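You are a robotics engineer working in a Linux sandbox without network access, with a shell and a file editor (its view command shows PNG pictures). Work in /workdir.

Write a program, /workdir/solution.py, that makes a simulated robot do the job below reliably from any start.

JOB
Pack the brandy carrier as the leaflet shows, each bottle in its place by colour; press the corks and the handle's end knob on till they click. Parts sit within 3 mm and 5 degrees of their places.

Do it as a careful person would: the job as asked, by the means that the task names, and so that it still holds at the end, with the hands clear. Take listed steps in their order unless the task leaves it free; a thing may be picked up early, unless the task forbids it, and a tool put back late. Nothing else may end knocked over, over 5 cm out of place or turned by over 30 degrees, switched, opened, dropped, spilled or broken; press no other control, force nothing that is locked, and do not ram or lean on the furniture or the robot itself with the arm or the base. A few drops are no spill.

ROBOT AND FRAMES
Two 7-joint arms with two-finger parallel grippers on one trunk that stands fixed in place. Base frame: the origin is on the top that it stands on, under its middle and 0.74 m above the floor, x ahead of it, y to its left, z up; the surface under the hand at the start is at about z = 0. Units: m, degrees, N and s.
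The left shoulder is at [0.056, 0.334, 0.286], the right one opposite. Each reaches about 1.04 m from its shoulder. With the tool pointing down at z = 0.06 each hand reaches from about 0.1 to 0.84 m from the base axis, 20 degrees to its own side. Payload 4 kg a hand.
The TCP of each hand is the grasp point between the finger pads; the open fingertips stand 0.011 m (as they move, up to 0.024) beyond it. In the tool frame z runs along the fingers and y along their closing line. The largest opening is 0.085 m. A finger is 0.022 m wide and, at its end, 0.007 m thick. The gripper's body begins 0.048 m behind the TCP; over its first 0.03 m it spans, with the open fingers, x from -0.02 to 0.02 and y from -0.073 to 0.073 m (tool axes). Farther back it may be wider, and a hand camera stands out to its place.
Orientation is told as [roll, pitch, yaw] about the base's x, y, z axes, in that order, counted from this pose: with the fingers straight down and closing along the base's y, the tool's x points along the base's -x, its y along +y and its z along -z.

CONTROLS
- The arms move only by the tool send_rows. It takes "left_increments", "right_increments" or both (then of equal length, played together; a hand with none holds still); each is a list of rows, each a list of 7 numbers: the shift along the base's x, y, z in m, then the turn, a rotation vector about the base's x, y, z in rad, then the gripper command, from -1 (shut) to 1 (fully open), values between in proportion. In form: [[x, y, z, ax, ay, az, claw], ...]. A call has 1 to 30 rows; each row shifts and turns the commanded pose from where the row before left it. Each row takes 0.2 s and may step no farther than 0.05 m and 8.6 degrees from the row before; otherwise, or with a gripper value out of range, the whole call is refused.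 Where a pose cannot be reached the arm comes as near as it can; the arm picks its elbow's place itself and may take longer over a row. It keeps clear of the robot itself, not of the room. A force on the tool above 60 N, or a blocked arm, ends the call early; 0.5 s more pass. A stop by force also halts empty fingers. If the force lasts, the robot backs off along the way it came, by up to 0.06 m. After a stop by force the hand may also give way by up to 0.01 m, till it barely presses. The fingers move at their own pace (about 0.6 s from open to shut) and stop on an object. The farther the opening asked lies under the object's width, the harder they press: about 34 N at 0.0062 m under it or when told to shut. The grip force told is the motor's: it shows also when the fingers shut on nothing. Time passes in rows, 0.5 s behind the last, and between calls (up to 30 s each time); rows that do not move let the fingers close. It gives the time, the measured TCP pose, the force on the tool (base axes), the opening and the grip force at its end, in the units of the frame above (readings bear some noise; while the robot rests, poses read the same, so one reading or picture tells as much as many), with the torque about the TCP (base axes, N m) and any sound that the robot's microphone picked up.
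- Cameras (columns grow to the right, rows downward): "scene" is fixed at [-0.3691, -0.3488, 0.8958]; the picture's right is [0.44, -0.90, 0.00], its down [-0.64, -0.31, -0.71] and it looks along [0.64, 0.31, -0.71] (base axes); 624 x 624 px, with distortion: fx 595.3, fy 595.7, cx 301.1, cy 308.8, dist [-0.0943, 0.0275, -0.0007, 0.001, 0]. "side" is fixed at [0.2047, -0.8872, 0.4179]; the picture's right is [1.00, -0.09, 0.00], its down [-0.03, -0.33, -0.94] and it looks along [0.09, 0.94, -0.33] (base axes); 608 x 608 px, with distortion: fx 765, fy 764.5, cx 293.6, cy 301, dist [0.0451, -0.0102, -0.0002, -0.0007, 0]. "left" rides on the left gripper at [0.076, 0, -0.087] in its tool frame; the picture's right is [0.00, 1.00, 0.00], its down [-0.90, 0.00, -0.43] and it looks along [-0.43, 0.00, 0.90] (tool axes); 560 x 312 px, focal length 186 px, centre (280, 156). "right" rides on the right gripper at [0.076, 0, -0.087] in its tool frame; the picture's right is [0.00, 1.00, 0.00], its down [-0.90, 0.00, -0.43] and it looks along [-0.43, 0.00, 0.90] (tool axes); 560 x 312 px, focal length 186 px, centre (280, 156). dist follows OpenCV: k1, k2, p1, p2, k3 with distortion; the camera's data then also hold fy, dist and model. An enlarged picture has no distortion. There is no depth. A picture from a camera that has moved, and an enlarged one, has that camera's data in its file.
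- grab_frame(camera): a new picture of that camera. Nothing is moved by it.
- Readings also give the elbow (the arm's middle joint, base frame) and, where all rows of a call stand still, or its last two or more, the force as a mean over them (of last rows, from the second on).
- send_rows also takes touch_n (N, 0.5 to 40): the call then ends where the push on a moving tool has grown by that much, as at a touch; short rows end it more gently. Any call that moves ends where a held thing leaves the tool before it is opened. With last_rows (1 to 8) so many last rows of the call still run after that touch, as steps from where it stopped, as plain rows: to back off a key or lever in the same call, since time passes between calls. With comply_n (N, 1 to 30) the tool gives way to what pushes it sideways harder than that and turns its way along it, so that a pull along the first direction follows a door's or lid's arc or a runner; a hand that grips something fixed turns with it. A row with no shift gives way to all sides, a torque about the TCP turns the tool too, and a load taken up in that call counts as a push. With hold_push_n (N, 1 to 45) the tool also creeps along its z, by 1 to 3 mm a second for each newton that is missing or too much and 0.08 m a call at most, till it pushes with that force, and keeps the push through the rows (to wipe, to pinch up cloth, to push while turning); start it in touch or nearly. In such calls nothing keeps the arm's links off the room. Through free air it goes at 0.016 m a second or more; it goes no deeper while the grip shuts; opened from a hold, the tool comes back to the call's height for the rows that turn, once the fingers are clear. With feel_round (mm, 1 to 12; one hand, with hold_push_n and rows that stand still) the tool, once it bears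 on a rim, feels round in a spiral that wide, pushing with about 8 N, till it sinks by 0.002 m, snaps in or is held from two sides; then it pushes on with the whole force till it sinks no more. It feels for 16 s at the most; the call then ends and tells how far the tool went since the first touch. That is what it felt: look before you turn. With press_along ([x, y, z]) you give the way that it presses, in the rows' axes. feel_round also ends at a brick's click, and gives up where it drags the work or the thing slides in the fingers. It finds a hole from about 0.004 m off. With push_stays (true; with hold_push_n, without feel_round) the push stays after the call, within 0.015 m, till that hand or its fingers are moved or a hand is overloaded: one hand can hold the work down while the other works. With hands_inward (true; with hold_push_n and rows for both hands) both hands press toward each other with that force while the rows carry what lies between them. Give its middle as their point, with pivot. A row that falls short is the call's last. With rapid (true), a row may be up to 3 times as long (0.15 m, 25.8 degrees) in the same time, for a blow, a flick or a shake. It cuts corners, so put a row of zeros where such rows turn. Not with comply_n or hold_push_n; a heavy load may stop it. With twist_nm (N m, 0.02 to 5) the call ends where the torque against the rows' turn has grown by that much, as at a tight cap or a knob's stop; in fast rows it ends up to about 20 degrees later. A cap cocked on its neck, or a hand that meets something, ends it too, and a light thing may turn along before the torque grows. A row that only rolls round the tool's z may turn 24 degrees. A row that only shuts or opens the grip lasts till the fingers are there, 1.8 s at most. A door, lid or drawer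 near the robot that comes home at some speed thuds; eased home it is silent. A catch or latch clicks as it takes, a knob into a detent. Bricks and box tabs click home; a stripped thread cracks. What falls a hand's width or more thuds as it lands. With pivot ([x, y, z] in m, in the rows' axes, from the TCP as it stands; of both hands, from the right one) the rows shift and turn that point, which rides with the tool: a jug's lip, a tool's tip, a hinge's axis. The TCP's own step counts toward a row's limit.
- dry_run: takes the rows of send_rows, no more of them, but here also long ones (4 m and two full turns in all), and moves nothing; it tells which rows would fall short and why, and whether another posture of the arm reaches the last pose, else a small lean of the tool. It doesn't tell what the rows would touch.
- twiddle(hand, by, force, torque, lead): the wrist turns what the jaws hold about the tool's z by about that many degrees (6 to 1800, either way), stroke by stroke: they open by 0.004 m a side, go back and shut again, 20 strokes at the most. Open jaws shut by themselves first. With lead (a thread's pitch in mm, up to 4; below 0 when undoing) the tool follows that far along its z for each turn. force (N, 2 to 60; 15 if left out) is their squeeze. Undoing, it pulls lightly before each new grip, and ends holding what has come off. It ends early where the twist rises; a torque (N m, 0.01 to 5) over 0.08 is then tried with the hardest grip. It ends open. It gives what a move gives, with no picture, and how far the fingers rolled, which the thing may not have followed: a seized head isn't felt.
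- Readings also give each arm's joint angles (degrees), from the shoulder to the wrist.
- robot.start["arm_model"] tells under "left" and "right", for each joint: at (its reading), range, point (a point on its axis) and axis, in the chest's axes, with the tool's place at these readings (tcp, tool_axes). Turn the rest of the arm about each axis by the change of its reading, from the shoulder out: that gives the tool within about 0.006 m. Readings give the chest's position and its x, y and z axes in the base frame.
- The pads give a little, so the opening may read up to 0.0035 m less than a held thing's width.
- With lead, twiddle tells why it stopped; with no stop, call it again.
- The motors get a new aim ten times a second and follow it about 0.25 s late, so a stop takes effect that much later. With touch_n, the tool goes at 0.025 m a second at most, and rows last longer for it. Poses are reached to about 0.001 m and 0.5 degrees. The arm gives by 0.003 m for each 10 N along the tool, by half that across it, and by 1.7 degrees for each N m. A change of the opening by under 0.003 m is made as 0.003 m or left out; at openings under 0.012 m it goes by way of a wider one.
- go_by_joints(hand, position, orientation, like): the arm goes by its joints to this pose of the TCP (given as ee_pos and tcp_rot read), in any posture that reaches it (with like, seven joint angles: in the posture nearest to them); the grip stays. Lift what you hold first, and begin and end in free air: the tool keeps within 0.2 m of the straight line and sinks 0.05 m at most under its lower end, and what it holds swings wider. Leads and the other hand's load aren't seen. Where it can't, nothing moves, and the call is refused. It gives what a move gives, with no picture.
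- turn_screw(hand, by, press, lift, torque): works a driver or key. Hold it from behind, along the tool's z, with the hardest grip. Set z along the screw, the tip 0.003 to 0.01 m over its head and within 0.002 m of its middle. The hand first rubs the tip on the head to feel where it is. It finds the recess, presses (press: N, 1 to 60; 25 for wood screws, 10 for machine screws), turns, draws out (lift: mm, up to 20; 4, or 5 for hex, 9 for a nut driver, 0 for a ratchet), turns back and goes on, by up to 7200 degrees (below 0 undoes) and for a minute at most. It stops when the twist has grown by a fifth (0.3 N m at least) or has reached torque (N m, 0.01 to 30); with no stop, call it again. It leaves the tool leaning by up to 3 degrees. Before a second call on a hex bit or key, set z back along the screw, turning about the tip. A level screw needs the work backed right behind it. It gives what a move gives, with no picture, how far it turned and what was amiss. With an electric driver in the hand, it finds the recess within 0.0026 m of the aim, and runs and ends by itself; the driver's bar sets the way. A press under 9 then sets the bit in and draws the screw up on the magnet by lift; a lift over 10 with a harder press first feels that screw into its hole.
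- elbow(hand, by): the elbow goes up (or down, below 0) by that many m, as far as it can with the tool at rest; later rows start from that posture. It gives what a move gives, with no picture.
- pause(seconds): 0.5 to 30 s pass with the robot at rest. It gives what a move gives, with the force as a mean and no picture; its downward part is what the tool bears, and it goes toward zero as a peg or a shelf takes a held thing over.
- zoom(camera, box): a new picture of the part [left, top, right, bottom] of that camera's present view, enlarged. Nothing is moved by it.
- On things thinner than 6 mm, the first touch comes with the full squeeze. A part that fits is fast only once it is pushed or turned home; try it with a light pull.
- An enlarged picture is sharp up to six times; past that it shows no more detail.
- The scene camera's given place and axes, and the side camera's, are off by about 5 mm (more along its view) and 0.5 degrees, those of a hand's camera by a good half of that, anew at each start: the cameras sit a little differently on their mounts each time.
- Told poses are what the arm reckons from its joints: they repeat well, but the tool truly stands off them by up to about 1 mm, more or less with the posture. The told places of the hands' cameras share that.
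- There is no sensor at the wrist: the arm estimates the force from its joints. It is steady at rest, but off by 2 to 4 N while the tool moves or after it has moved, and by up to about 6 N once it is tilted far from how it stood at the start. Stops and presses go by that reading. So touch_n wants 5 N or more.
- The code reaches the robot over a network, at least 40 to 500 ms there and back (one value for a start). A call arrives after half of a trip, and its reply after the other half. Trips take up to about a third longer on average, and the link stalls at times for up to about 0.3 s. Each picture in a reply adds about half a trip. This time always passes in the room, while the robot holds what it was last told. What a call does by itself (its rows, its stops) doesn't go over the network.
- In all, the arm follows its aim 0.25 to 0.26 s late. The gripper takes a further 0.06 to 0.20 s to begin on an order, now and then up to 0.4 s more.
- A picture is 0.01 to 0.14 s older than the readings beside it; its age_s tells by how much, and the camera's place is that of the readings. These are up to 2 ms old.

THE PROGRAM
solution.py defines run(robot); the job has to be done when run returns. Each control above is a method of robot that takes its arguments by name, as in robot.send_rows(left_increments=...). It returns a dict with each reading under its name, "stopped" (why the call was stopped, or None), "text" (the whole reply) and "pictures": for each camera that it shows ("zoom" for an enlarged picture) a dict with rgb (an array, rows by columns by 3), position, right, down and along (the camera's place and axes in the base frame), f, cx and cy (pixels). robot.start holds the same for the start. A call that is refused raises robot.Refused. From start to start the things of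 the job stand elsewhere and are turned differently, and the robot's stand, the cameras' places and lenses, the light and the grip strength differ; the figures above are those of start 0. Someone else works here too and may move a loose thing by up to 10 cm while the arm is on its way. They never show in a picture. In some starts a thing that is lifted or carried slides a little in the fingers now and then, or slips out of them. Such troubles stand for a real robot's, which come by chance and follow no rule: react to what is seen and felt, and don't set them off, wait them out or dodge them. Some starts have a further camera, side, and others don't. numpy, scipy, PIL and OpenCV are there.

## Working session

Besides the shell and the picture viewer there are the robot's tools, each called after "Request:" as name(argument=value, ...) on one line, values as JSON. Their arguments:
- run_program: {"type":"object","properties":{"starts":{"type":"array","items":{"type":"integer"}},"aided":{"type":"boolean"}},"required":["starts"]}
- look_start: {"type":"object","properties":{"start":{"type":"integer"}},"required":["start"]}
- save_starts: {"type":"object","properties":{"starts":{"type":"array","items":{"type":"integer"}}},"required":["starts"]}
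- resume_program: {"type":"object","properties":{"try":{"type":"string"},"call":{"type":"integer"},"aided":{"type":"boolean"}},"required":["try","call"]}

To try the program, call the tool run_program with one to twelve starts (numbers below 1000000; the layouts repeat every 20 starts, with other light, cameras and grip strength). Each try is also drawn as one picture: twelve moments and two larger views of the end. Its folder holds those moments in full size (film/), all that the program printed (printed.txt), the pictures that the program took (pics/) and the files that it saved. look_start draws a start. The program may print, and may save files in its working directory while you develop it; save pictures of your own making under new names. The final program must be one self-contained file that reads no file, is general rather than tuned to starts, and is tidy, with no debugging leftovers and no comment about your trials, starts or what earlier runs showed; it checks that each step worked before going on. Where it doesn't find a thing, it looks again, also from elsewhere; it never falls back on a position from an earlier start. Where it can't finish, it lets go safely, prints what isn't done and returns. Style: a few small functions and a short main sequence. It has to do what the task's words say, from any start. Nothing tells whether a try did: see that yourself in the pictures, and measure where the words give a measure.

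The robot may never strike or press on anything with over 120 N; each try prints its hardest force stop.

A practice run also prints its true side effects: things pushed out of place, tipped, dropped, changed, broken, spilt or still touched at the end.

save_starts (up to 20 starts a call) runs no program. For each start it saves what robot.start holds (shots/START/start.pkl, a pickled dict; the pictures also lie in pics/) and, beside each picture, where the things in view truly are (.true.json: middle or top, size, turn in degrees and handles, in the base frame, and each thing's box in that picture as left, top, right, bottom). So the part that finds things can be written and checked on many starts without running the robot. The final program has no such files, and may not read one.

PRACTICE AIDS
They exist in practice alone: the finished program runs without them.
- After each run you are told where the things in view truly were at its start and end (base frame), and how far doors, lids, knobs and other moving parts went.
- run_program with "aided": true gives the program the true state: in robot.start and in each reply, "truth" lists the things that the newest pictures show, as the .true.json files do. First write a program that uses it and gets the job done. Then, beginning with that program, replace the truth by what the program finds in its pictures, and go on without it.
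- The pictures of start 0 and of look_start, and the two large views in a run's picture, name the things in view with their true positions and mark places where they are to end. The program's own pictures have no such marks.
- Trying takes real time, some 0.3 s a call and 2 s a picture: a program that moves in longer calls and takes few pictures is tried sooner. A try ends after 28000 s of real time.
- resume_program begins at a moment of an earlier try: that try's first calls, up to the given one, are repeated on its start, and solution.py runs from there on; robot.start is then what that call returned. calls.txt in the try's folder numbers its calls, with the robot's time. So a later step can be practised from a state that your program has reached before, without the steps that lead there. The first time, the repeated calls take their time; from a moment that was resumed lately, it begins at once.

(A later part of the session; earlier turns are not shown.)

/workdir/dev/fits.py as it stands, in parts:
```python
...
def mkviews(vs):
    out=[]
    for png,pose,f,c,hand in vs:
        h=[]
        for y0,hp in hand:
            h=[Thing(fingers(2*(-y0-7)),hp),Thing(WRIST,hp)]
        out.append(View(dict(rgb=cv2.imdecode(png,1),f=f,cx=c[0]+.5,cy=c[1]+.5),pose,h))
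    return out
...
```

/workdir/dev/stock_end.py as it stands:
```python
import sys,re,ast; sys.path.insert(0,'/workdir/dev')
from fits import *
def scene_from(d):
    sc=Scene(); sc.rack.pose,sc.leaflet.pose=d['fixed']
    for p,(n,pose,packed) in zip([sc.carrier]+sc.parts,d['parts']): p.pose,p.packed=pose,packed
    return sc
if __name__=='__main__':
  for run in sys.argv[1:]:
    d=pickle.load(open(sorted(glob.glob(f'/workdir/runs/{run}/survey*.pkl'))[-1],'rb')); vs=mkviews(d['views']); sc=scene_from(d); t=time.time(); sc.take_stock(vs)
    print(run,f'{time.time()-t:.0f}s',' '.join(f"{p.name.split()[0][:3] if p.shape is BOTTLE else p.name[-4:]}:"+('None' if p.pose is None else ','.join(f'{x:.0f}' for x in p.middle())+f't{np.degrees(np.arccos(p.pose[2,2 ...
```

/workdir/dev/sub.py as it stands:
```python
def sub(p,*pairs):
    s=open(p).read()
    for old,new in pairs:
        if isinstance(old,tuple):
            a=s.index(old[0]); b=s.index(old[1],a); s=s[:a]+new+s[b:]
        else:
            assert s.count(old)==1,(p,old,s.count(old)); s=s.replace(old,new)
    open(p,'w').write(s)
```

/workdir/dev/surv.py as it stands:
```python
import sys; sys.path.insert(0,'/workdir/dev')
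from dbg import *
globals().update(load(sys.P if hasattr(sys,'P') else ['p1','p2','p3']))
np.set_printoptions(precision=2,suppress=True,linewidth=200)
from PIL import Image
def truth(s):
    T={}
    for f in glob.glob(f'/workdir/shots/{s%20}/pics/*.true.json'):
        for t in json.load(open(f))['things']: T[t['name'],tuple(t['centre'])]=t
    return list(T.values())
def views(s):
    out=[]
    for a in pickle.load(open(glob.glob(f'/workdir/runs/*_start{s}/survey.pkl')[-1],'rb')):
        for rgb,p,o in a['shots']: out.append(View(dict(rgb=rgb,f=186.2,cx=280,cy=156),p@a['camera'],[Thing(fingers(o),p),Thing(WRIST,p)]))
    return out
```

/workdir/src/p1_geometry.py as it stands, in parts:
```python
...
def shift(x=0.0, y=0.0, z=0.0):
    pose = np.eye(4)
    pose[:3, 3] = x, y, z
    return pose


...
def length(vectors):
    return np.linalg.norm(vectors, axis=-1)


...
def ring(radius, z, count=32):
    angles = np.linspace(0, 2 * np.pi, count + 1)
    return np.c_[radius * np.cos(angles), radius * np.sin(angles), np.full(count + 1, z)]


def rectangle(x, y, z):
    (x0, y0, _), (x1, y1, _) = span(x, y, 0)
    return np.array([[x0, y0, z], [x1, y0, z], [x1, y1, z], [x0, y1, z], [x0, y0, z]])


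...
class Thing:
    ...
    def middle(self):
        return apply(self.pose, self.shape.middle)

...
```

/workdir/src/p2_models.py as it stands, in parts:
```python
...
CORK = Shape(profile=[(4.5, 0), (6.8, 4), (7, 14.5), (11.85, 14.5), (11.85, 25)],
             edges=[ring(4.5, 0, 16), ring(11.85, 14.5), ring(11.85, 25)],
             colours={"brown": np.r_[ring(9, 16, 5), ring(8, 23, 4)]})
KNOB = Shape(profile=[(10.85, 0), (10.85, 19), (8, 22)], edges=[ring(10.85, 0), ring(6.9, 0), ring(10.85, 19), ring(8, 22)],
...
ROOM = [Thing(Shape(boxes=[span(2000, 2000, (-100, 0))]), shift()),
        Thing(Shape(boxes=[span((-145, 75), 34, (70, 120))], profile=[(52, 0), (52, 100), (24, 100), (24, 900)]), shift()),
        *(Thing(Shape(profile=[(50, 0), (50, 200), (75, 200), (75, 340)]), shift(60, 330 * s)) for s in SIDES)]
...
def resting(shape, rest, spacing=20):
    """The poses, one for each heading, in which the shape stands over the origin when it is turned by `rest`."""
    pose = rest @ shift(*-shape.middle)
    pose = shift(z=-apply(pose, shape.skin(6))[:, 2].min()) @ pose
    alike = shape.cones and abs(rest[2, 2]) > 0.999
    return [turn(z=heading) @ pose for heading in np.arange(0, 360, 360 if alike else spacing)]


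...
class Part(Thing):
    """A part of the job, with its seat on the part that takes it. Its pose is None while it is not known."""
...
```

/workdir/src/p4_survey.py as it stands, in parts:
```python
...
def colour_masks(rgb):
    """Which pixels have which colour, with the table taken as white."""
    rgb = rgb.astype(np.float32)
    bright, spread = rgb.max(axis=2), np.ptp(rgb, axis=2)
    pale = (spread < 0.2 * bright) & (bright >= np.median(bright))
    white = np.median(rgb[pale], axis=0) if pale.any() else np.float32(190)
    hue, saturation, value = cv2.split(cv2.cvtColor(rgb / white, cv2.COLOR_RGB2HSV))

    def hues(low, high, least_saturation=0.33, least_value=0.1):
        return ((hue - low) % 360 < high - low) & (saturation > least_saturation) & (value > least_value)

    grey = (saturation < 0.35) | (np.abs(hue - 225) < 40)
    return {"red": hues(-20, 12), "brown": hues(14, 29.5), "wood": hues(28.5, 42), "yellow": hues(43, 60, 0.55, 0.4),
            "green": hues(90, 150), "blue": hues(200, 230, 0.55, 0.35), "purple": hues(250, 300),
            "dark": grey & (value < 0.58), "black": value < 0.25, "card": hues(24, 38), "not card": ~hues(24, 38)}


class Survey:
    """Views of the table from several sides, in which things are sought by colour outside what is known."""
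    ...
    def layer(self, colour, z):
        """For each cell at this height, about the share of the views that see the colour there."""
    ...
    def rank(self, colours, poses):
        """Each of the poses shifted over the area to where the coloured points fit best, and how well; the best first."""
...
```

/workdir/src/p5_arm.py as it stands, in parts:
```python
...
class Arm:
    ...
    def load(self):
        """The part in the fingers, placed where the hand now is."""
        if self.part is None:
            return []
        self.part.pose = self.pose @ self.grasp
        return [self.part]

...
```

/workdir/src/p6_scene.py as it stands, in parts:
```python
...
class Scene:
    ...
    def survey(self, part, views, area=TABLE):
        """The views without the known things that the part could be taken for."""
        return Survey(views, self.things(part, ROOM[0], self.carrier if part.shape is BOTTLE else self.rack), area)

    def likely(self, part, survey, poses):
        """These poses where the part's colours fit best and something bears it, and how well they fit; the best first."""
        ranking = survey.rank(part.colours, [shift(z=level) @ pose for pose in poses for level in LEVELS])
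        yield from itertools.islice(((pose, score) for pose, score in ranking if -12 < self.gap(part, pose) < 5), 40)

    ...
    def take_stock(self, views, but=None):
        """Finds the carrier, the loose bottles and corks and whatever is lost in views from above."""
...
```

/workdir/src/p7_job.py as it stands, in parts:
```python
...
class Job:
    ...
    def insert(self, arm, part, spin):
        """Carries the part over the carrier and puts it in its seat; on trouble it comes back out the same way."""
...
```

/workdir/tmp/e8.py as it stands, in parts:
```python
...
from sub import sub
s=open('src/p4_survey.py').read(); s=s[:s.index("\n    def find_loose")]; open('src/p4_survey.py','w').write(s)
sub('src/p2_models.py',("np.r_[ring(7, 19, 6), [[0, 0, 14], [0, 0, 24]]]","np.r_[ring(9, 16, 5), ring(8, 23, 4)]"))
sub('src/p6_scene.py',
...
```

```bash
cd /workdir; cat src/p7*.py
```

```text
# ---------------------------------------------------------------- the steps

LOOKOUTS = [(260, 490, 40, 10), (360, 280, 0, 15), (340, 50, -125, 15), (480, 60, -10, 5)]   # left hand: x, y, heading, tilt
FINGERS_BOX = [150, 167, 410, 312]
SHUT_TIPS = grid(np.linspace(-11, 11, 12), (0,), fingertip(0) - np.linspace(0, 16, 9))
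TOUCH, PRESS = 7, 36    # N
TRIES = 7


class Job:
    def __init__(self, robot):
        self.robot, self.arms, self.scene = robot, [Arm(robot, "left"), Arm(robot, "right")], Scene()
        self.rounds = 0     # how often it has looked round

    # ---- getting about

    def travel(self, arm, end):
        """Takes the hand over all that is in the way to this pose."""
        other, change = self.arms[arm is self.arms[0]], difference(arm.pose, end)
        near = length(change[:2]) < 15 and length(change[3:]) < 8
        poses = [end] if near else route(arm, arm.pose, end, self.scene.things(arm.part) + other.hand(), arm.part, arm.hold)
        if poses is None:
            raise Trouble(f"the {arm.side} hand has no clear way")
        arm.move(poses)

    def park(self, but=None):
        for arm in self.arms[::-1]:
            if arm is not but and length(arm.pose[:3, 3] - arm.rest[:3, 3]) > 10:
                self.travel(arm, arm.rest)
                arm.raise_elbow()

    def lookouts(self, arm):
        """Takes the hand to one lookout over the table after the other; each round they lie a little elsewhere."""
        self.park(but=arm)
        aside = (0, 1, -1)[self.rounds % 3]
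        for x, y, heading, tilt in LOOKOUTS:
            self.travel(arm, shift(x + 25 * aside, y * arm.sign, 380) @ pointing((heading + 15 * aside) * arm.sign, tilt))
            yield

    def vantages(self, choices, opening=85):
        """Takes each hand in turn to the easiest of these lists of poses, the better hand first."""
        options = [(*easiest(arm, choices, opening, self.scene.things()), arm) for arm in self.arms]
        for _, index, arm in sorted((option for option in options if option[1] is not None), key=lambda option: option[0]):
            self.park(but=arm)
            arm.grip(opening)
            self.travel(arm, choices[index][0])
            yield arm, choices[index]

    # ---- looking

    def get_ready(self, _):
        """Raises the arms, finds how the cameras sit on them, and looks round."""
        for arm in self.arms:
            arm.unwind()
        for arm in self.arms:
            views = []
            for _ in self.lookouts(arm):
                views.append(arm.view(FINGERS_BOX))
                if len(views) > 1 and arm.calibrate(views) > 0.7:
                    break
        self.look_round()

    def look_round(self, but=None):
        views = [arm.view() for arm in self.arms[::-1] for _ in self.lookouts(arm)]
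        self.rounds += 1
        self.scene.take_stock(views, but)

    def find_front(self, carrier):
        """Looks at a long side of the carrier to tell its front from its back."""
        eyes = [carrier.pose @ half @ shift(0, -230, 400) for half in HALF_TURNS]
        choices = [[eye @ pointing(heading, 12) @ shift(*-CAMERA[:3, 3])] for eye in eyes for heading in range(-210, 31, 30)]
        for arm, _ in self.vantages(choices):
            view = arm.look_at(carrier)
            if self.scene.refit(carrier, [view], (5, 5, 1, 0, 0, 3)) and self.scene.face_logo(view):
                return
        raise Trouble("the carrier's logo is not to be seen")

    def examine(self, part):
        """Looks closely, from three sides, where a loose part is thought to be."""
        reach, above = part.shape.size / 2 + 20, shift(*part.middle() + (0, 0, 100))
        region = Thing(Shape(boxes=[span(reach, reach, 20)]), shift(*part.middle()))
        choices = [[off_shoulder(above @ pointing(heading, tilt) @ shift(x, y, -reach)) for x, y in ((15, -40), (15, 40), (-50, 0))]
                   for heading in range(0, 360, 30) for tilt in (-25, -10, 5, 20)]
        for arm, poses in self.vantages(choices):
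            views = []
            for pose in poses:
                arm.move([pose])
                views.append(arm.look_at(region))
            return self.scene.recognise(part, views)

    def sight_carrier(self, views):
        if not self.scene.refit(self.scene.carrier, views, (2, 2, 1, 0, 0, 1), (8, 8, 1, 0, 0, 4), least=0.35):
            raise Trouble("the carrier is not where it was")

    def sight_load(self, arm, views):
        """Corrects the pose of the part in the fingers, which is mostly steady but may have slid."""
        found = self.scene.refit(arm.part, views, (0.5, 0.4, 0.5, 0.4, 0.5, 0.4), (6, 0.4, 6, 0.4, 8, 0.4), pivot=arm.pose)
        arm.grasp = inverse(arm.pose) @ arm.part.pose
        return found

    def check(self, part):
        """Looks from just above whether the part sits in its place."""
        arm, tool = part.handler
        self.travel(arm, *raised(part.goal() @ tool, 45))
        if arm.opening < 5:
            arm.grip(35)
        views = [arm.look_at(self.scene.carrier), arm.look_at(part)]
        self.sight_carrier(views)
        arm.lift -= self.scene.carrier.pose[2, 3] / 2
        if not self.scene.refit(part, views, (2, 2, 2, 2, 2, 2), pivot=shift(*part.middle()), least=0.5):
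            part.packed = part.clicked
            raise Trouble(f"the {part.name} does not sit in its place")

    # ---- taking and leaving

    def take(self, arm, part, hold):
        """Looks at the part from just above, and grips it."""
        self.park(but=arm)
        arm.grip(hold.width + part.kind.slack)
        arm.raise_elbow()
        for _ in range(3):
            hover, = raised(part.pose @ hold.pose, 45)
            self.travel(arm, hover)
            if not self.scene.refit(part, [arm.look_at(part)], (9, 9, 1, 0, 0, 3), pivot=shift(*part.middle()), least=0.55):
                raise Trouble(f"the {part.name} is not where it was")
            if length((part.pose @ hold.pose - hover)[:2, 3]) < 6:
                break
        arm.follow(raised(part.pose @ hold.pose, 45, 45, 0), step=5, touch_n=TOUCH)
        off = difference(shift(), inverse(arm.pose) @ part.pose @ hold.pose)
        if length(off[:3]) > 3.5:
            raise Trouble(f"the fingers do not get round the {part.name}")
        arm.grip(0)
        part.home, arm.part, arm.hold = part.pose, part, hold
        arm.grasp = nudge(off * (1, 0, 1, 0, 1, 0)) @ inverse(hold.pose)    # the fingers centre what they close on
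        if not arm.grips():
            raise Trouble(f"the fingers missed the {part.name}")

    def release(self, arm):
        arm.part = None
        arm.grip(arm.opening + RELEASE_BY)
        arm.follow(raised(arm.pose, 45), step=15)

    def set_down(self, arm, goal):
        part = arm.part
        self.travel(arm, *raised(goal @ inverse(arm.grasp), 30))
        self.sight_load(arm, [arm.look_at(part)])
        arm.follow(raised(goal @ inverse(arm.grasp), 25, -10), step=2, touch_n=TOUCH)
        self.release(arm)
        part.pose = goal if goal is part.home else shift(z=-apply(goal, part.shape.skin(3))[:, 2].min()) @ goal

    def set_up_carrier(self, carrier):
        """Stands the carrier where both hands reach its posts, with its logo toward the robot."""
        move = Planner(self.scene, self.arms, carrier).move_to(working_spot(self.scene, self.arms))
        self.take(move.arm, carrier, move.hold)
        self.set_down(move.arm, move.goal)
        self.sight_carrier([move.arm.look_at(carrier)])

    def drag(self, part, step):
        """Draws a part that the fingers cannot get round by this step, with shut fingertips on its top."""
        top = shift(*part.middle()[:2], apply(part.pose, part.shape.corners)[:, 2].max() + 15)
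        choices = [[shift(*step * share) @ top @ pointing(heading, tilt) @ shift(z=-fingertip(0)) for share in (0, 0.5, 1)]
                   for heading in range(0, 360, 30) for tilt in (0, -15, 15, -30, 30)]
        for arm, poses in self.vantages(choices, 0):
            arm.follow(raised(arm.pose, -top[2, 3] - 5), step=3, touch_n=TOUCH)
            arm.follow([shift(*step) @ arm.pose], step=3, hold_push_n=10)
            arm.follow([poses[-1], *raised(poses[-1], 30)], step=10)
            part.pose = shift(*step) @ part.pose
            return self.examine(part)

    def fetch(self, part):
        """Takes the part in a hold that suits its seat, first drawing it out or setting it down anew where that needs it."""
        for _ in range(6):
            if part.pose is None:
                raise Trouble(f"the {part.name} is not to be seen")
            planner = Planner(self.scene, self.arms, part)
            if not planner.picks:
                self.drag(part, planner.way_out())
                continue
            move = planner.move_to(part.goal())
            self.take(move.arm, part, move.hold)
            if np.allclose(move.goal, part.goal()):
                return move.arm, move.spin
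            self.set_down(move.arm, move.goal @ move.spin)
        raise Trouble(f"no hold suits the {part.name}")

    # ---- putting together

    def aim(self, arm, part, place):
        """Brings the part to this place on its base, by pictures of both."""
        scene = self.scene
        for _ in range(4):
            views = [arm.look_at(scene.carrier), arm.look_at(part)]
            self.sight_carrier(views)
            if part.base is not scene.carrier:
                scene.refit(part.base, views, (1, 1, 0.3, 0, 0, 0))
            if not self.sight_load(arm, views):
                raise Trouble(f"the {part.name} has slipped")
            miss = length(apply(part.pose - part.base.pose @ place, part.shape.bounds)).max()
            arm.move([part.base.pose @ place @ inverse(arm.grasp)], step=10)
            if miss < 4:
                return
        raise Trouble(f"the {part.name} keeps moving")

    def advance(self, arm, part, leg, spin, beyond):
        """Aims the part and takes it along one leg of its way in; where it sticks, tries again a little aside."""
        for aside in (0, 0), (1.5, 0), (-1.5, 0), (0, 1.5), (0, -1.5):
            start, *places = (part.seat @ shift(*aside) @ place @ spin for place in leg)
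            arm.move([part.base.pose @ start @ inverse(arm.grasp)], step=5, touch_n=TOUCH)
            self.aim(arm, part, start)
            way = [part.base.pose @ place @ inverse(arm.grasp) for place in places]
            arm.follow([*way[:-1], shift(*beyond * part.way_in()) @ way[-1]], step=2.5, touch_n=TOUCH)
            if not arm.grips():
                raise Trouble(f"the {part.name} has left the fingers")
            if (way[-1] - arm.pose)[:3, 3] @ part.way_in() < part.kind.short:
                return
        raise Trouble(f"the {part.name} does not go in")

    def insert(self, arm, part, spin):
        """Carries the part over the carrier and puts it in its seat; on trouble it comes back out the same way."""
        def tool(place):
            return part.goal() @ place @ spin @ inverse(arm.grasp)

        kind = part.kind
        self.travel(arm, tool(kind.above))
        self.aim(arm, part, part.seat @ kind.above @ spin)
        if part is self.scene.knob:
            self.poise(self.scene.rod)
        arm.heard = ""
        try:
            for leg in kind.legs:
                self.advance(arm, part, leg, spin, kind.beyond if leg is kind.legs[-1] else 0)
        except Trouble:
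            if arm.grips():
                arm.follow([tool(kind.legs[0][0]), tool(kind.above)], step=5)
            raise
        part.packed, part.clicked, part.handler = True, "snap" in arm.heard, (arm, inverse(part.goal()) @ tool(shift()))
        self.release(arm)

    def poise(self, part):
        """Checks the part, and sets the shut fingers that put it in against its back."""
        self.check(part)
        (arm, tool), way = part.handler, part.way_in()
        arm.grip(0)
        tool = part.goal() @ tool
        tips, ends = apply(tool, SHUT_TIPS), apply(part.goal(), part.shape.bounds * (0, 0, 1))
        tool = shift(*ends[np.argmin(ends @ way)] - tips[tips @ way > np.max(tips @ way) - 1.5].mean(axis=0)) @ tool
        arm.move(raised(shift(*-9 * way) @ tool, 30, 0), step=5, touch_n=TOUCH)
        arm.follow([shift(*-way) @ tool], step=2, touch_n=TOUCH)
        return arm

    def press(self, part):
        """Presses the part on till it clicks; for the knob the other hand backs the rod."""
        backer = self.poise(self.scene.rod) if part is self.scene.knob else None
        arm, way = self.poise(part), part.way_in()
        arm.follow([shift(*28 * way) @ arm.pose], step=2, against=backer, touch_n=PRESS)
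        arm.follow([shift(*-30 * way) @ arm.pose], step=5, against=backer)
        part.clicked = "snap" in arm.heard
        if not part.clicked:
            raise Trouble(f"the {part.name} has not clicked")

    def pack(self, part):
        if not part.packed:
            arm, spin = self.fetch(part)
            self.insert(arm, part, spin)
        if not part.done():
            self.press(part)
        self.check(part)

    # ---- when something goes wrong

    def let_go(self):
        """Puts back what a hand still holds, and takes both hands away."""
        for arm in sorted(self.arms, key=lambda arm: arm.part is not None):
            arm.follow([arm.pose])
            part = arm.part
            if part is None or arm.grips():
                arm.mishaps.append(arm.pose)
            if arm.grips():
                self.set_down(arm, part.home)
            elif part is not None:
                places = [part.home, part.goal()] if part.base else [part.home]
                arm.part, part.pose = None, min(places, key=lambda place: length((place - arm.pose)[:2, 3]))
            arm.grip(arm.opening + RELEASE_BY)
            arm.unwind()

    def recover(self, part):
        """Empties the hands and finds out anew where everything is."""
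        self.let_go()
        loose = part.base is not None and not part.packed
        if loose and part.pose is not None:
            self.examine(part)
        lost = part.pose is None
        self.look_round(but=part)
        if loose and lost and part.pose is not None:
            self.examine(part)

    def persist(self, step, part):
        """Does the step for the part; after trouble it looks again and tries again."""
        for arm in self.arms:
            arm.mishaps.clear()
        for attempt in range(TRIES):
            try:
                if attempt:
                    self.recover(part)
                return step(part)
            except (Trouble, self.robot.Refused) as trouble:
                print(f"Trouble: {trouble}")
        raise Trouble(f"gave up on the {part.name}")


def run(robot):
    job = Job(robot)
    carrier, parts = job.scene.carrier, job.scene.parts
    try:
        for step in job.get_ready, job.find_front, job.set_up_carrier:
            job.persist(step, carrier)
        for part in parts:
            job.persist(job.pack, part)
    except Trouble as trouble:
        print(f"Stopping: {trouble}. Not done:", ", ".join(part.name for part in parts if not part.done()))
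    job.let_go()
```

```bash
cd /workdir; cat tmp/v5.py; echo -----; cat dev/stock_test.py; echo -----; cat dev/rec_test.py; echo ----; cat dev/case_test.py; echo ----; cat dev/drops.py; echo ----; cat dev/only.py; echo ---; cat build.sh; ls runs | tr '\n' ' '
```

```text
import sys; sys.path.insert(0,'/workdir/dev')
from stock_end import *
fl=Scene.find_loose
def f(sc,part,views):
    self=sc.survey(part,views)
    u=self.rank(part.colours,resting(part.shape,part.kind.rests[0]))[0]
    o=next(sc.likely(part,self,part.rests),u)
    m=lambda p:','.join(f'{x:.0f}' for x in apply(p,part.shape.middle))
    if part.shape is not BOTTLE or 'black' in part.name: print(f"   {part.name[:3]}{part.name[-4:]} u{u[1]:.2f} {m(u[0])}"+(f" o{o[1]:.2f} {m(o[0])} t{np.degrees(np.arccos(o[0][2,2])):.0f}" if o[1]>u[1]*1.02 else ''),end=';')
    return fl(sc,part,views)
Scene.find_loose=f
for run in sys.argv[1:]:
    fs=sorted(glob.glob(f'/workdir/runs/{run}/survey*.pkl')); last=run.startswith('015')
    d=pickle.load(open(fs[-1 if last else 0],'rb')); sc=scene_from(d) if last else Scene(); print(run); sc.take_stock(mkviews(d['views'])); print()
-----
import sys; sys.path.insert(0,'/workdir/dev')
from fits import *
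NAMES=dict(cherry='red',walnut='black',fig='blue',plum='purple',quince='yellow',sage='green')
for run in sys.argv[1:]:
    s=int(run.split('start')[1]); f=sorted(glob.glob(f'/workdir/runs/{run}/survey*.pkl'))[0]
    d=pickle.load(open(f,'rb')); vs=mkviews(d['views']); sc=Scene(); t=time.time(); sc.take_stock(vs); T=truth(s)
    out=[]
    for p in [sc.carrier]+sc.parts:
        if p.pose is None: out.append(f'{p.name}:None'); continue
        m=p.middle(); e=min(length(m[:2]-1000*np.array(t_['centre'][:2])) for t_ in T); tilt=np.degrees(np.arccos(p.pose[2,2]))
        if p is not sc.knob: out.append(f"{e:.0f}"+(f"z{p.pose[2,3]:.0f}" if p.shape in (BOTTLE,CORK) and p.pose[2,3]>7 else "")+(f'(t{tilt:.0f})' if tilt>1 else ''))
    print(run,' '.join(out),f'{time.time()-t:.0f}s', 'cork tilts', [t_.get('tilt') for t_ in T if t_['name']=='cork' and t_.get('tilt')])
-----
"""rec_test.py KIND [runs...]: offline test of Scene.recognise on the close views of run 015"""
import sys,re,ast; sys.path.insert(0,'/workdir/dev')
from fits import *
kind=sys.argv[1]; only=sys.argv[2:]
rows=[]
for f in sorted(glob.glob('/workdir/runs/015_*/log.txt')):
    run=f.split('/')[-2]; cur=None
    for l in open(f):
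        if l.startswith('DROPPED'):
            m=re.match(r"DROPPED (.*) at",l); cur=dict(run=run,name=m[1],truth=[],n=None); rows.append(cur)
        elif l.startswith('TRUTH') and cur: cur['truth']=ast.literal_eval(l[l.index('['):])
        elif 'recognise' in l and cur and not cur['n']: cur['n']=int(re.search(r"fit(\d+)",l)[1])
ims=[]
for r in rows:
    if r['name'].split()[-1]!=kind or not r['n'] or (only and r['run'][-3:] not in only and f"{r['run'][-3:]}:{r['n']}" not in only): continue
    d=loadfit(r['run'],r['n']); s=pickle.load(open(sorted(glob.glob(f"/workdir/runs/{r['run']}/survey*.pkl"))[-1],'rb'))
    sc=Scene(); sc.rack.pose,sc.leaflet.pose=s['fixed']
    o=dict(d['others'])
    for p in [sc.carrier]+sc.parts: p.pose=o.get(p.name)
    part=next(p for p in sc.parts if p.name==r['name']); part.pose=d['start']
    t=time.time(); sc.recognise(part,d['views']); t=time.time()-t
    tr=r['truth'][:1]; tc=1000*np.array(tr[0]['centre']) if tr else None
    txt=f"{r['run'][-3:]}:{r['n']} "+(f"{tc.round()} t{tr[0]['tilt']} y{tr[0]['yaw']:.0f}" if tr else '')+' | '
    if part.pose is None: txt+='None'
    else: txt+=f"{part.middle().round()} t{np.degrees(np.arccos(part.pose[2,2].clip(-1,1))):.0f} b{bearing(part.pose[:,2]):.0f} x{bearing(part.pose[:,0]):.0f}"+(f" err {length(part.middle()-tc):.1f}" if tr else '')
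    pickle.dump(dict(part=part.name,parts=[(p.name,p.pose,False) for p in [sc.carrier]+sc.parts],fixed=s['fixed']),open(f"/workdir/tmp/cases/{kind}_{r['run'][-3:]}_{r['n']}.pkl",'wb'))
    print(txt,getattr(sc,'dbg',''),f'{t:.0f}s',flush=True)
    im=overlay(d['views'],Thing(part.shape,part.pose),sc.things(part,ROOM[0]),1)[0].copy() if part.pose is not None else d['views'][0].rgb[...,::-1].copy()
    cv2.putText(im,f"{r['run'][-3:]}:{r['n']}",(5,25),0,.8,(0,0,255),2); ims.append(im)
while len(ims)%3: ims.append(ims[0]*0)
cv2.imwrite(f'/workdir/tmp/rec_{kind}.jpg',np.vstack([np.hstack(ims[i:i+3]) for i in range(0,len(ims),3)]))
----
"""case_test.py GLOB..: runs the fetch loop of the planner on recorded drop poses (tmp/cases)"""
import sys; sys.path.insert(0,'/workdir/dev')
from plan_dbg import *
def loadcase(f):
    d=pickle.load(open(f,'rb')); j=Job(R); sc=j.scene
    for a in j.arms: a.pose=a.rest
    sc.rack.pose,sc.leaflet.pose=d['fixed']
    for p,(n_,pose,packed) in zip([sc.carrier]+sc.parts,d['parts']): p.pose=pose
    part=[p for p in sc.parts if p.name==d['part']][0]
    for p in sc.parts[:sc.parts.index(part)]: p.packed=True; p.pose=p.goal()
    return j,part
def state(p): return f"{p.middle().round()} z{p.pose[2,2]:.2f} y{p.pose[2,1]:.2f}"
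def fetch(j,part):
    sc=j.scene; out=[]
    for k in range(6):
        pl=Planner(sc,j.arms,part)
        try:
            if not pl.picks:
                step=pl.way_out(); top=shift(*part.middle()[:2],apply(part.pose,part.shape.corners)[:,2].max()+15)
                ch=[[shift(*step*s)@top@pointing(h,t)@shift(z=-fingertip(0)) for s in (0,.5,1)] for h in range(0,360,30) for t in (0,-15,15,-30,30)]
                c=min(easiest(a,ch,0,sc.things())[0] for a in j.arms); out.append(f"drag{step[:2].round()}c{c:.0f}")
                if c==np.inf: return out+['FAIL']
                m=part.middle()+step
                if part.shape is CARD: part.pose=shift(m[0],m[1])@resting(CARD,turn(z=bearing(part.pose[:,0]))@turn(x=90))[0]
                else: part.pose=shift(*step)@part.pose
                continue
            m=pl.move_to(part.goal())
        except Trouble as e: return out+['FAIL '+str(e)]
        h=m.hold; out.append(f"{m.arm.side[0]}:w{h.width:.0f} t{bearing([-(part.pose@h.pose)[2,2],(part.pose@h.pose)[2,0]]):.0f} c{m.cost:.0f}")
        if np.allclose(m.goal,part.goal()): return out+['OK']
        part.pose=shift(z=-3)@m.goal@m.spin; out.append('=> '+state(part))
    return out+['FAIL loops']
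if __name__=='__main__':
  for f in sorted(sum((glob.glob(f'/workdir/tmp/cases/{g}*.pkl') for g in sys.argv[1:]),[])):
    j,part=loadcase(f)
    if part.pose is None: print(f.split('/')[-1],'None'); continue
    t=time.time(); print(f.split('/')[-1][:-4],state(part),'|',*fetch(j,part),f'{time.time()-t:.0f}s',flush=True)
----


# ================================================================ induced drops (dev only)
import random as _random
_R = _random.Random(_os.urandom(8))
_TN = dict(red="cherry", black="walnut", blue="fig", purple="plum", yellow="quince", green="sage")
def _truth(job, part):
    key = _TN[part.name.split()[0]] if part.shape is BOTTLE else part.name.split()[-1]
    found = {}
    for cam in ("scene", "side", "left", "right"):
        try: r = job.robot.grab_frame(camera=cam)
        except Exception: continue
        t = r.get("truth") or []
        for x in (t["things"] if isinstance(t, dict) else t):
            if key in x["name"]: found[tuple(x["centre"])] = x
        if found and part.shape in (BOTTLE, ROD): break
    others = [o.middle() for o in job.scene.parts if o is not part and o.shape is part.shape and o.pose is not None]
    return [x for c, x in found.items() if all(length(1000 * np.array(c) - o) > 12 for o in others)]
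def _drop(job, arm, part, spin):
    tool = part.goal() @ part.kind.above @ spin @ inverse(arm.grasp)
    k, send = _R.choice([2, 2, 3, 3, 4, 6, 8, 9, 10, 11, 12, 14, 16]), job.robot.send_rows
    class Shim:
        def send_rows(self, **o):
            rows = o[arm.side + "_increments"]; n = min(k, len(rows) - 2); rows = [list(r) for r in rows[:n + 2]]
            for r in rows[n:]: r[6] = min((arm.opening + 6) / 42.5 - 1, 1)
            reply = dict(send(**{arm.side + "_increments": rows})); reply["stopped"] = f"stopped in row {n} (x): INDUCED drop"
            return reply
    arm.robot = Shim()
    try: job.travel(arm, tool)
    finally: arm.robot = job.robot
_DROPS = set()
_insert = Job.insert
def _ins(self, arm, part, spin):
    if part.name in _DROPS:
        _DROPS.discard(part.name)
        try: _drop(self, arm, part, spin)
        except Trouble:
            arm.follow([arm.pose] * 5)
            _log("DROPPED", part.name, "at", _p(arm.pose), "from", part.home[:3, 3].round())
            self.where = _truth(self, part) if part.shape is not KNOB else []
            _log("TRUTH", part.name, [{k: v for k, v in x.items() if k in ("centre", "tilt", "yaw", "foot_top_z")} for x in self.where])
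            raise
    return _insert(self, arm, part, spin)
Job.insert = _ins
----


# ================================================================ skip parts (dev only)
_persist = Job.persist
def _ps(self, step, part):
    if part is self.scene.carrier or part.name.split()[-1] in _ONLY: return _persist(self, step, part)
Job.persist = _ps
---
#!/bin/bash
cd /workdir
cat src/p*.py > solution.py
[ "$1" = final ] || cat dev/hooks.py >> solution.py
python3 -c "import ast;ast.parse(open('solution.py').read())" && wc -l solution.py
002_start1 003_start1 004_start1 005_start1 006_start1 007_start0 007_start2 007_start4 007_start7 008_start0 008_start1 008_start2 008_start3 008_start4 008_start5 008_start6 008_start7 008_start8 008_start9 009_start1 010_start0 010_start2 010_start3 010_start4 011_start10 011_start11 011_start12 011_start5 011_start6 011_start7 011_start8 011_start9 012_start13 012_start14 012_start17 012_start18 012_start19 012_start20 012_start25 012_start26 012_start29 012_start32 012_start35 012_start36 013_start21 013_start23 013_start24 013_start27 013_start28 013_start30 013_start38 013_start39 013_start45 013_start49 013_start55 013_start56 014_start101 014_start103 014_start104 014_start105 014_start107 014_start108 014_start109 014_start110 014_start115 014_start116 014_start118 014_start119 015_start200 015_start201 015_start202 015_start203 015_start205 015_start206 015_start209 015_start211 015_start213 015_start214 015_start217 015_start218 016_start115 
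```

```bash
cd /workdir; export OMP_NUM_THREADS=1 OPENBLAS_NUM_THREADS=1
python3 - <<'E'
import sys; sys.path.insert(0,'dev')
from sub import sub
sub('src/p2_models.py',('colours={"brown": np.r_[ring(9, 16, 5), ring(8, 23, 4)]})','colours={"cork": np.r_[ring(9, 16, 5), ring(8, 23, 4)]})'))
sub('src/p4_survey.py',('"card": hues(24, 38), "not card": ~hues(24, 38)}','"cork": hues(14, 40),\n            "card": hues(24, 38), "not card": ~hues(24, 38)}'))
E
./build.sh final; head -20 dev/fits.py
(python3 tmp/v5.py 015_start200 015_start201 015_start202 015_start203 015_start205 015_start206 > tmp/a.txt 2>&1 &  python3 tmp/v5.py 015_start209 015_start211 015_start213 015_start214 015_start217 015_start218 > tmp/b.txt 2>&1; wait); cat tmp/a.txt tmp/b.txt
```

```text
1336 solution.py
import sys; sys.P=getattr(sys,'P',['p1','p2','p3','p4','p5','p6','p7'])
sys.path.insert(0,'/workdir/dev')
from surv import *
def mkviews(vs):
    out=[]
    for png,pose,f,c,hand in vs:
        h=[]
        for y0,hp in hand:
            h=[Thing(fingers(2*(-y0-7)),hp),Thing(WRIST,hp)]
        out.append(View(dict(rgb=cv2.imdecode(png,1),f=f,cx=c[0]+.5,cy=c[1]+.5),pose,h))
    return out
def loadfit(run,n):
    d=pickle.load(open(f'/workdir/runs/{run}/fit{n:03d}.pkl','rb')); d['views']=mkviews(d['views']); return d
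def overlay(views,thing,others=(),k=2):
    ims=[]
    for v in views:
        im=cv2.resize(v.rgb,None,fx=k,fy=k,interpolation=cv2.INTER_CUBIC); tr=Trace(v,thing,others)
        for x,y in (tr.project(thing.pose)+.5)*k-.5: cv2.circle(im,(int(x*16),int(y*16)),14,(0,255,255),-1,cv2.LINE_AA,4)
        ims.append(im[...,::-1])
    return ims
015_start200
   han rod u0.39 288,-84,9 o0.42 288,-80,27 t92;   lefcard u0.53 312,-104,2 o0.59 340,-76,43 t90;   rigcard u0.45 488,-336,2 o0.54 340,-72,43 t90;   redcork u0.60 488,-344,12 o0.74 384,116,10 t64;   blacork u0.56 272,64,12 o0.74 384,116,10 t64;   blucork u0.55 376,116,12 o0.74 384,116,10 t64;   purcork u0.51 316,-168,12 o0.70 320,-172,10 t64;   yelcork u0.51 548,88,12 o0.66 416,-320,12 t90;   grecork u0.48 640,-592,12 o0.66 416,-320,12 t90;   endknob u0.27 284,-132,11 o0.30 288,-124,19 t180;
015_start201
   blattle u0.66 268,84,59;   han rod u0.56 492,-272,9 o0.72 492,-260,27 t92;   lefcard u0.48 408,-152,2 o0.65 420,-124,43 t0;   rigcard u0.45 376,52,2 o0.55 368,52,43 t90;   redcork u0.65 368,-20,12 o0.76 404,76,12 t90;   blacork u0.64 284,184,12 o0.76 404,76,12 t90;   blucork u0.63 380,-268,12 o0.76 404,76,12 t90;   purcork u0.61 368,144,12 o0.76 404,76,12 t90;   yelcork u0.61 92,-116,12 o0.76 404,76,12 t90;   grecork u0.60 400,80,12 o0.76 404,76,12 t90;   endknob u0.56 324,-384,11 o0.59 324,-384,11 t180;
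015_start202
   han rod u0.57 432,-80,9;   lefcard u0.64 420,-200,2;   rigcard u0.62 412,-88,2;   redcork u0.73 276,-144,12 o0.85 280,-136,30 t90;   blacork u0.65 220,92,12 o0.80 480,-56,10 t64;   blucork u0.65 500,-288,12 o0.80 480,-56,10 t64;   purcork u0.65 500,-336,12 o0.80 480,-56,10 t64;   yelcork u0.65 484,-56,12 o0.80 480,-56,10 t64;   grecork u0.63 500,-200,12 o0.79 496,-200,18 t64;   endknob u0.71 404,24,11;
015_start203
   blattle u0.32 460,92,59 o0.54 492,108,20 t90;   han rod u0.67 516,-160,9;   lefcard u0.72 448,24,2 o0.75 444,24,10 t90;   rigcard u0.48 104,-600,2 o0.62 420,-24,43 t0;   redcork u0.65 128,-584,12 o0.71 500,52,10 t64;   blacork u0.59 408,-212,12 o0.71 500,52,10 t64;   blucork u0.59 344,-140,12 o0.71 500,52,10 t64;   purcork u0.58 300,-216,12 o0.71 500,52,10 t64;   yelcork u0.55 400,204,12 o0.71 500,52,10 t64;   grecork u0.54 144,40,12 o0.71 500,52,10 t64;   endknob u0.54 116,-152,11 o0.56 120,-152,11 t180;
015_start205
   han rod u0.51 468,-308,9 o0.54 464,-300,17 t92;   lefcard u0.64 364,-208,2 o0.80 368,-200,20 t90;   rigcard u0.46 368,104,2 o0.48 368,104,25 t0;   redcork u0.63 420,-324,12 o0.79 432,60,10 t64;   blacork u0.59 424,60,12 o0.79 432,60,10 t64;   blucork u0.48 120,-164,12 o0.64 120,-168,10 t64;   purcork u0.43 120,-216,12 o0.58 124,-216,10 t64;   yelcork u0.41 344,-24,12 o0.58 348,-28,12 t90;   grecork u0.32 440,-236,12 o0.52 452,-232,28 t64;   endknob u0.11 436,64,11 o0.13 348,-176,29 t90;
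015_start206
   blattle u0.25 676,-228,59 o0.50 708,-224,20 t90;   han rod u0.61 552,-324,9;   lefcard u0.66 316,-208,2 o0.75 320,-200,20 t90;   rigcard u0.42 448,-64,2 o0.45 340,-176,43 t90;   redcork u0.70 124,-188,12 o0.74 124,-184,20 t90;   blacork u0.64 288,72,12 o0.72 284,68,12 t90;   blucork u0.58 308,-316,12 o0.67 304,-312,12 t90;   purcork u0.56 56,-64,12 o0.63 88,120,12 t90;   yelcork u0.55 92,124,12 o0.63 88,120,12 t90;   grecork u0.50 352,-180,12 o0.56 356,-172,30 t90;   endknob u0.16 364,-208,11 o0.25 356,-212,29 t0;
015_start209
   han rod u0.54 440,-300,9 o0.55 440,-304,27 t92;   lefcard u0.77 540,-168,2;   rigcard u0.64 424,-224,2;   redcork u0.65 564,36,12 o0.78 560,36,10 t64;   blacork u0.59 496,4,12 o0.75 600,-256,12 t90;   blucork u0.56 284,-284,12 o0.75 600,-256,12 t90;   purcork u0.53 592,-260,12 o0.75 600,-256,12 t90;   yelcork u0.53 468,-108,12 o0.71 468,-108,10 t64;   grecork u0.50 284,-28,12 o0.65 280,-20,12 t90;   endknob u0.35 432,-404,11 o0.48 436,-388,29 t90;
015_start211
   blattle u0.60 428,260,59;   han rod u0.55 348,-100,9;   lefcard u0.61 396,-20,2;   rigcard u0.46 428,-184,2 o0.60 424,-176,33 t0;   redcork u0.58 536,-20,12 o0.73 476,216,10 t64;   blacork u0.57 336,-272,12 o0.73 476,216,10 t64;   blucork u0.57 468,212,12 o0.73 476,216,10 t64;   purcork u0.57 208,88,12 o0.69 488,124,12 t90;   yelcork u0.54 452,-20,12 o0.69 488,124,12 t90;   grecork u0.54 152,-216,12 o0.69 488,124,12 t90;   endknob u0.48 480,136,11 o0.53 484,136,11 t180;
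015_start213
   blattle u0.40 400,-84,59 o0.42 396,-60,77 t0;   han rod u0.54 452,-200,9;   lefcard u0.59 432,-200,2 o0.65 420,-328,33 t0;   rigcard u0.54 416,-344,2 o0.65 420,-328,33 t0;   redcork u0.72 276,-108,12 o0.79 284,-108,10 t64;   blacork u0.69 248,-176,12 o0.75 420,-272,28 t64;   blucork u0.65 428,-400,12 o0.75 420,-272,28 t64;   purcork u0.64 480,24,12 o0.75 420,-272,28 t64;   yelcork u0.62 616,-256,12 o0.75 420,-272,28 t64;   grecork u0.60 424,-272,12 o0.75 420,-272,28 t64;   endknob u0.55 236,-400,11 o0.64 420,-344,69 t90;
015_start214
   blattle u0.60 388,232,59;   han rod u0.47 392,-112,9 o0.50 392,-116,17 t92;   lefcard u0.67 408,28,2;   rigcard u0.45 148,-596,2 o0.60 420,-72,43 t0;   redcork u0.66 660,-80,12 o0.78 416,196,12 t90;   blacork u0.65 424,-256,12 o0.78 416,196,12 t90;   blucork u0.65 412,200,12 o0.78 416,196,12 t90;   purcork u0.63 352,-216,12 o0.71 360,-216,10 t64;   yelcork u0.55 188,-104,12 o0.65 184,-100,12 t90;   grecork u0.54 136,-600,12 o0.63 484,92,12 t90;   endknob u0.63 484,84,11;
015_start217
   blattle u0.49 368,212,59 o0.66 372,192,28 t90;   han rod u0.51 376,-88,9;   lefcard u0.60 364,-84,2 o0.72 420,-244,43 t0;   rigcard u0.60 364,-84,2;   redcork u0.67 396,-308,12 o0.79 444,164,10 t64;   blacork u0.66 452,160,12 o0.79 444,164,10 t64;   blucork u0.63 572,-308,12 o0.72 484,-388,30 t90;   purcork u0.63 204,-360,12 o0.72 484,-388,30 t90;   yelcork u0.60 348,-368,12 o0.72 484,-388,30 t90;   grecork u0.58 256,-356,12 o0.72 484,-388,30 t90;   endknob u0.28 488,-464,11 o0.41 492,-444,19 t180;
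015_start218
   blattle u0.35 360,20,59 o0.39 492,-24,38 t90;   han rod u0.56 444,-340,9 o0.62 444,-336,17 t92;   lefcard u0.55 476,-84,2 o0.59 472,-76,25 t0;   rigcard u0.46 404,-300,2 o0.58 416,-276,43 t0;   redcork u0.60 272,-152,12 o0.72 268,-148,12 t90;   blacork u0.58 168,-208,12 o0.66 172,-212,10 t64;   blucork u0.57 592,-128,12 o0.65 588,-128,10 t64;   purcork u0.50 276,-372,12 o0.63 264,-40,10 t64;   yelcork u0.49 256,-36,12 o0.63 264,-40,10 t64;   grecork u0.48 116,-232,12 o0.51 120,-232,10 t64;   endknob u0.25 524,-100,11 o0.29 524,-100,19 t180;
```

```bash
cd /workdir; for r in runs/015_*; do echo -n "$r: "; grep -h "^TRUTH.*cork" $r/log.txt | sed -e 's/TRUTH .*cork//' | cut -c1-120 | tr '\n' ' ' | sed -e "s/'centre': //g; s/'foot_top_z': [^,}]*//g; s/'yaw': [^,}]*//g" ; echo; done
```

```text
runs/015_start200:  [{[0.27, 0.069, 0.011], , 'tilt': 65, , 0.031]}]  [{[0.381, 0.111, 0.012], , 'tilt': 90, , 0.028]}]  [{[0.413, -0.328, 0.013], , 'tilt': 180, , 0.025]}]  [{[0.405, 0.033, 0.013], , 'tilt': 180, , 0.025]}, {[0.413, -0.328,   [{[0.413, -0.328, 0.013], , 'tilt': 180, , 0.025]}, {[0.313, -0.174,  [{[0.413, -0.328, 0.013], , 'tilt': 180, , 0.025]}, {[0.313, -0.174, 
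runs/015_start201: 
runs/015_start202:  [{[0.492, -0.057, 0.013], , 'tilt': 93, , 0.026]}]  [{[0.613, -0.071, 0.013], , 'tilt': 180, , 0.025]}]  [{[0.613, -0.071, 0.013], , 'tilt': 180, , 0.025]}, {[0.361, -0.08, 0  [{[0.279, -0.141, 0.029], , 'tilt': 65, , 0.046]}, {[0.361, -0.08,   [{[0.144, -0.279, 0.013], , 'tilt': 180, , 0.025]}, {[0.361, -0.08, 0 
runs/015_start203: 
runs/015_start205:  [{[0.393, 0.115, 0.013], , 'tilt': 180, , 0.025]}]  [{[0.393, 0.115, 0.013], , 'tilt': 180, , 0.025]}, {[0.423, 0.059, 0  [{[0.419, -0.325, 0.011], , 'tilt': 65, , 0.028]}, {[0.393, 0.115,   [{[0.393, 0.115, 0.013], , 'tilt': 180, , 0.025]}, {[0.423, 0.059, 0  [{[0.115, -0.165, 0.013], , 'tilt': 180, , 0.025]}, {[0.423, 0.059, 0  [{[0.423, 0.059, 0.011], , 'tilt': 65, , 0.031]}, {[0.119, -0.215,  
runs/015_start206: 
runs/015_start209:  [{[0.465, -0.206, 0.012], , 'tilt': 90, , 0.029]}]  [{[0.599, -0.264, 0.013], , 'tilt': 180, , 0.025]}]  [{[0.599, -0.264, 0.013], , 'tilt': 180, , 0.025]}, {[0.564, 0.032, 0  [{[0.599, -0.264, 0.013], , 'tilt': 180, , 0.025]}, {[0.282, -0.026,   [{[0.599, -0.264, 0.013], , 'tilt': 180, , 0.025]}, {[0.282, -0.026,   [{[0.225, 0.008, 0.013], , 'tilt': 180, , 0.025]}, {[0.599, -0.264, 0.0 
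runs/015_start211: 
runs/015_start213: 
runs/015_start214: 
runs/015_start217: 
runs/015_start218: 
```

```bash
cd /workdir; export OMP_NUM_THREADS=1 OPENBLAS_NUM_THREADS=1
python3 - <<'E'
import sys; sys.path.insert(0,'dev')
from sub import sub
sub('src/p2_models.py',('colours={"cork": np.r_[ring(9, 16, 5), ring(8, 23, 4)]})','colours={"brown": np.r_[ring(9, 16, 5), ring(8, 23, 4)], "cork": np.r_[ring(8, 18, 6), ring(0, 7, 2)]})'))
E
cat > tmp/v6.py <<'E'
import sys,re,ast; sys.path.insert(0,'/workdir/dev')
from stock_end import *
for run in sys.argv[1:]:
    fs=sorted(glob.glob(f'/workdir/runs/{run}/survey*.pkl'))
    d=pickle.load(open(fs[-1],'rb')); sc=scene_from(d); vs=mkviews(d['views']); sc.take_stock(vs)
    tr={}
    for l in open(f'/workdir/runs/{run}/log.txt'):
        if l.startswith('TRUTH') and 'cork' in l.split('[')[0]:
            for x in ast.literal_eval(l[l.index('['):]): tr[tuple(x['centre'])]=x['tilt']
    corks=[p for p in sc.parts if p.shape is CORK]
    for p in corks: p.pose=None
    out=[]
    for k in range(9):
        part=corks[0] if k>=6 else corks[k]
        if k>=6: part=Part('x cork',sc.carrier,shift()); sc.parts.append(part)
        s=sc.survey(part,vs); u=s.rank(part.colours,resting(part.shape,part.kind.rests[0]))[0]; o=next(sc.likely(part,s,part.rests),u)
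        pose,score=o if o[1]>(1.1+(25/part.shape.size)**2)*u[1] else u
        part.pose=pose; m=part.middle(); c=min(tr,key=lambda c:length(1000*np.array(c[:2])-m[:2]),default=None)
        t=f"T{tr[c]}" if c and length(1000*np.array(c[:2])-m[:2])<20 else ''
        out.append(f"{score:.2f}({m[0]:.0f},{m[1]:.0f}){t}")
    print(run[-3:],*out)
E
(python3 tmp/v6.py 015_start200 015_start201 015_start202 015_start203 015_start205 015_start206 > tmp/a.txt 2>&1 &  python3 tmp/v6.py 015_start209 015_start211 015_start213 015_start214 015_start217 015_start218 > tmp/b.txt 2>&1; wait); cat tmp/a.txt tmp/b.txt
```

```text
200 0.60(488,-348) 0.58(272,64)T65 0.53(376,116)T90 0.52(548,92) 0.40(316,-168)T180 0.35(284,-124) 0.35(404,32)T180 0.24(644,-588) 0.23(484,-228)
201 0.67(368,-20) 0.66(284,184) 0.66(368,144) 0.65(380,-268) 0.62(92,-116) 0.62(324,-380) 0.17(160,-600) 0.13(472,-180) 0.13(188,-600)
202 0.68(220,92) 0.60(404,24) 0.55(272,-144)T65 0.55(484,-52)T93 0.54(500,-340) 0.36(500,-284) 0.36(500,-208) 0.33(500,-252) 0.32(148,-272)T180
203 0.64(408,-212) 0.62(300,-216) 0.62(344,-140) 0.60(404,204) 0.57(144,40) 0.52(120,-152) 0.40(504,48) 0.31(124,-596) 0.27(92,-600)
205 0.62(420,-328)T65 0.59(424,60)T65 0.44(116,-220)T65 0.37(116,-164)T180 0.31(344,-24)T180 0.28(444,-224) 0.16(452,-252) 0.14(344,-180) 0.08(448,-292)
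206 0.70(124,-188) 0.66(288,72) 0.62(308,-316) 0.57(92,124) 0.56(56,-64) 0.25(352,-176) 0.29(328,-176) 0.25(276,-180) 0.23(304,-208)
209 0.63(564,36)T65 0.62(496,8) 0.52(280,-288)T0 0.40(596,-260)T180 0.37(472,-108) 0.34(284,-28)T180 0.31(228,8)T180 0.44(292,-276)T0 0.20(432,-256)
211 0.63(468,212) 0.61(536,-20) 0.59(332,-272) 0.58(208,88) 0.56(452,-20) 0.55(148,-216) 0.21(344,-20) 0.19(340,-180) 0.15(168,-600)
213 0.73(276,-108) 0.71(248,-176) 0.64(480,24) 0.62(616,-256) 0.62(432,-400) 0.60(240,-388) 0.30(428,-260) 0.26(424,-300) 0.20(428,-236)
214 0.70(660,-80) 0.69(424,-256) 0.66(352,-216) 0.58(188,-104) 0.55(412,200) 0.55(484,84) 0.24(140,-600) 0.20(692,-552) 0.26(380,-108)
217 0.68(396,-312) 0.66(452,160) 0.66(572,-308) 0.64(204,-364) 0.63(348,-372) 0.60(252,-356) 0.41(492,-436) 0.32(492,-292) 0.32(492,-408)
218 0.60(168,-208) 0.59(592,-128) 0.54(276,-372) 0.53(256,-36) 0.50(116,-232) 0.50(272,-152) 0.35(476,-276) 0.10(456,-284) 0.13(488,-264)
```

```bash
cd /workdir; export OMP_NUM_THREADS=1 OPENBLAS_NUM_THREADS=1
cat > tmp/v7.py <<'E'
import sys; sys.path.insert(0,'/workdir/dev')
from fits import *
acc=[]
for f in sorted(glob.glob('/workdir/runs/01[45]_*/')):
    d=pickle.load(open(sorted(glob.glob(f+'survey*.pkl'))[0],'rb')); vs=mkviews(d['views'])
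    s=Survey(vs,ROOM[1:]); acc.append(s.layer('cork',12))
m=np.max(acc,axis=0); im=cv2.cvtColor((m*255).astype(np.uint8),cv2.COLOR_GRAY2BGR); im=cv2.resize(im,None,fx=2,fy=2,interpolation=0)
cv2.rectangle(im,(2*BORDER,2*BORDER),tuple(int(v) for v in 2*(BORDER+s.cells)),(0,0,255),1)
cv2.imwrite('/workdir/tmp/m.jpg',im)
E
python3 tmp/v7.py
```

```text
(no output)
```

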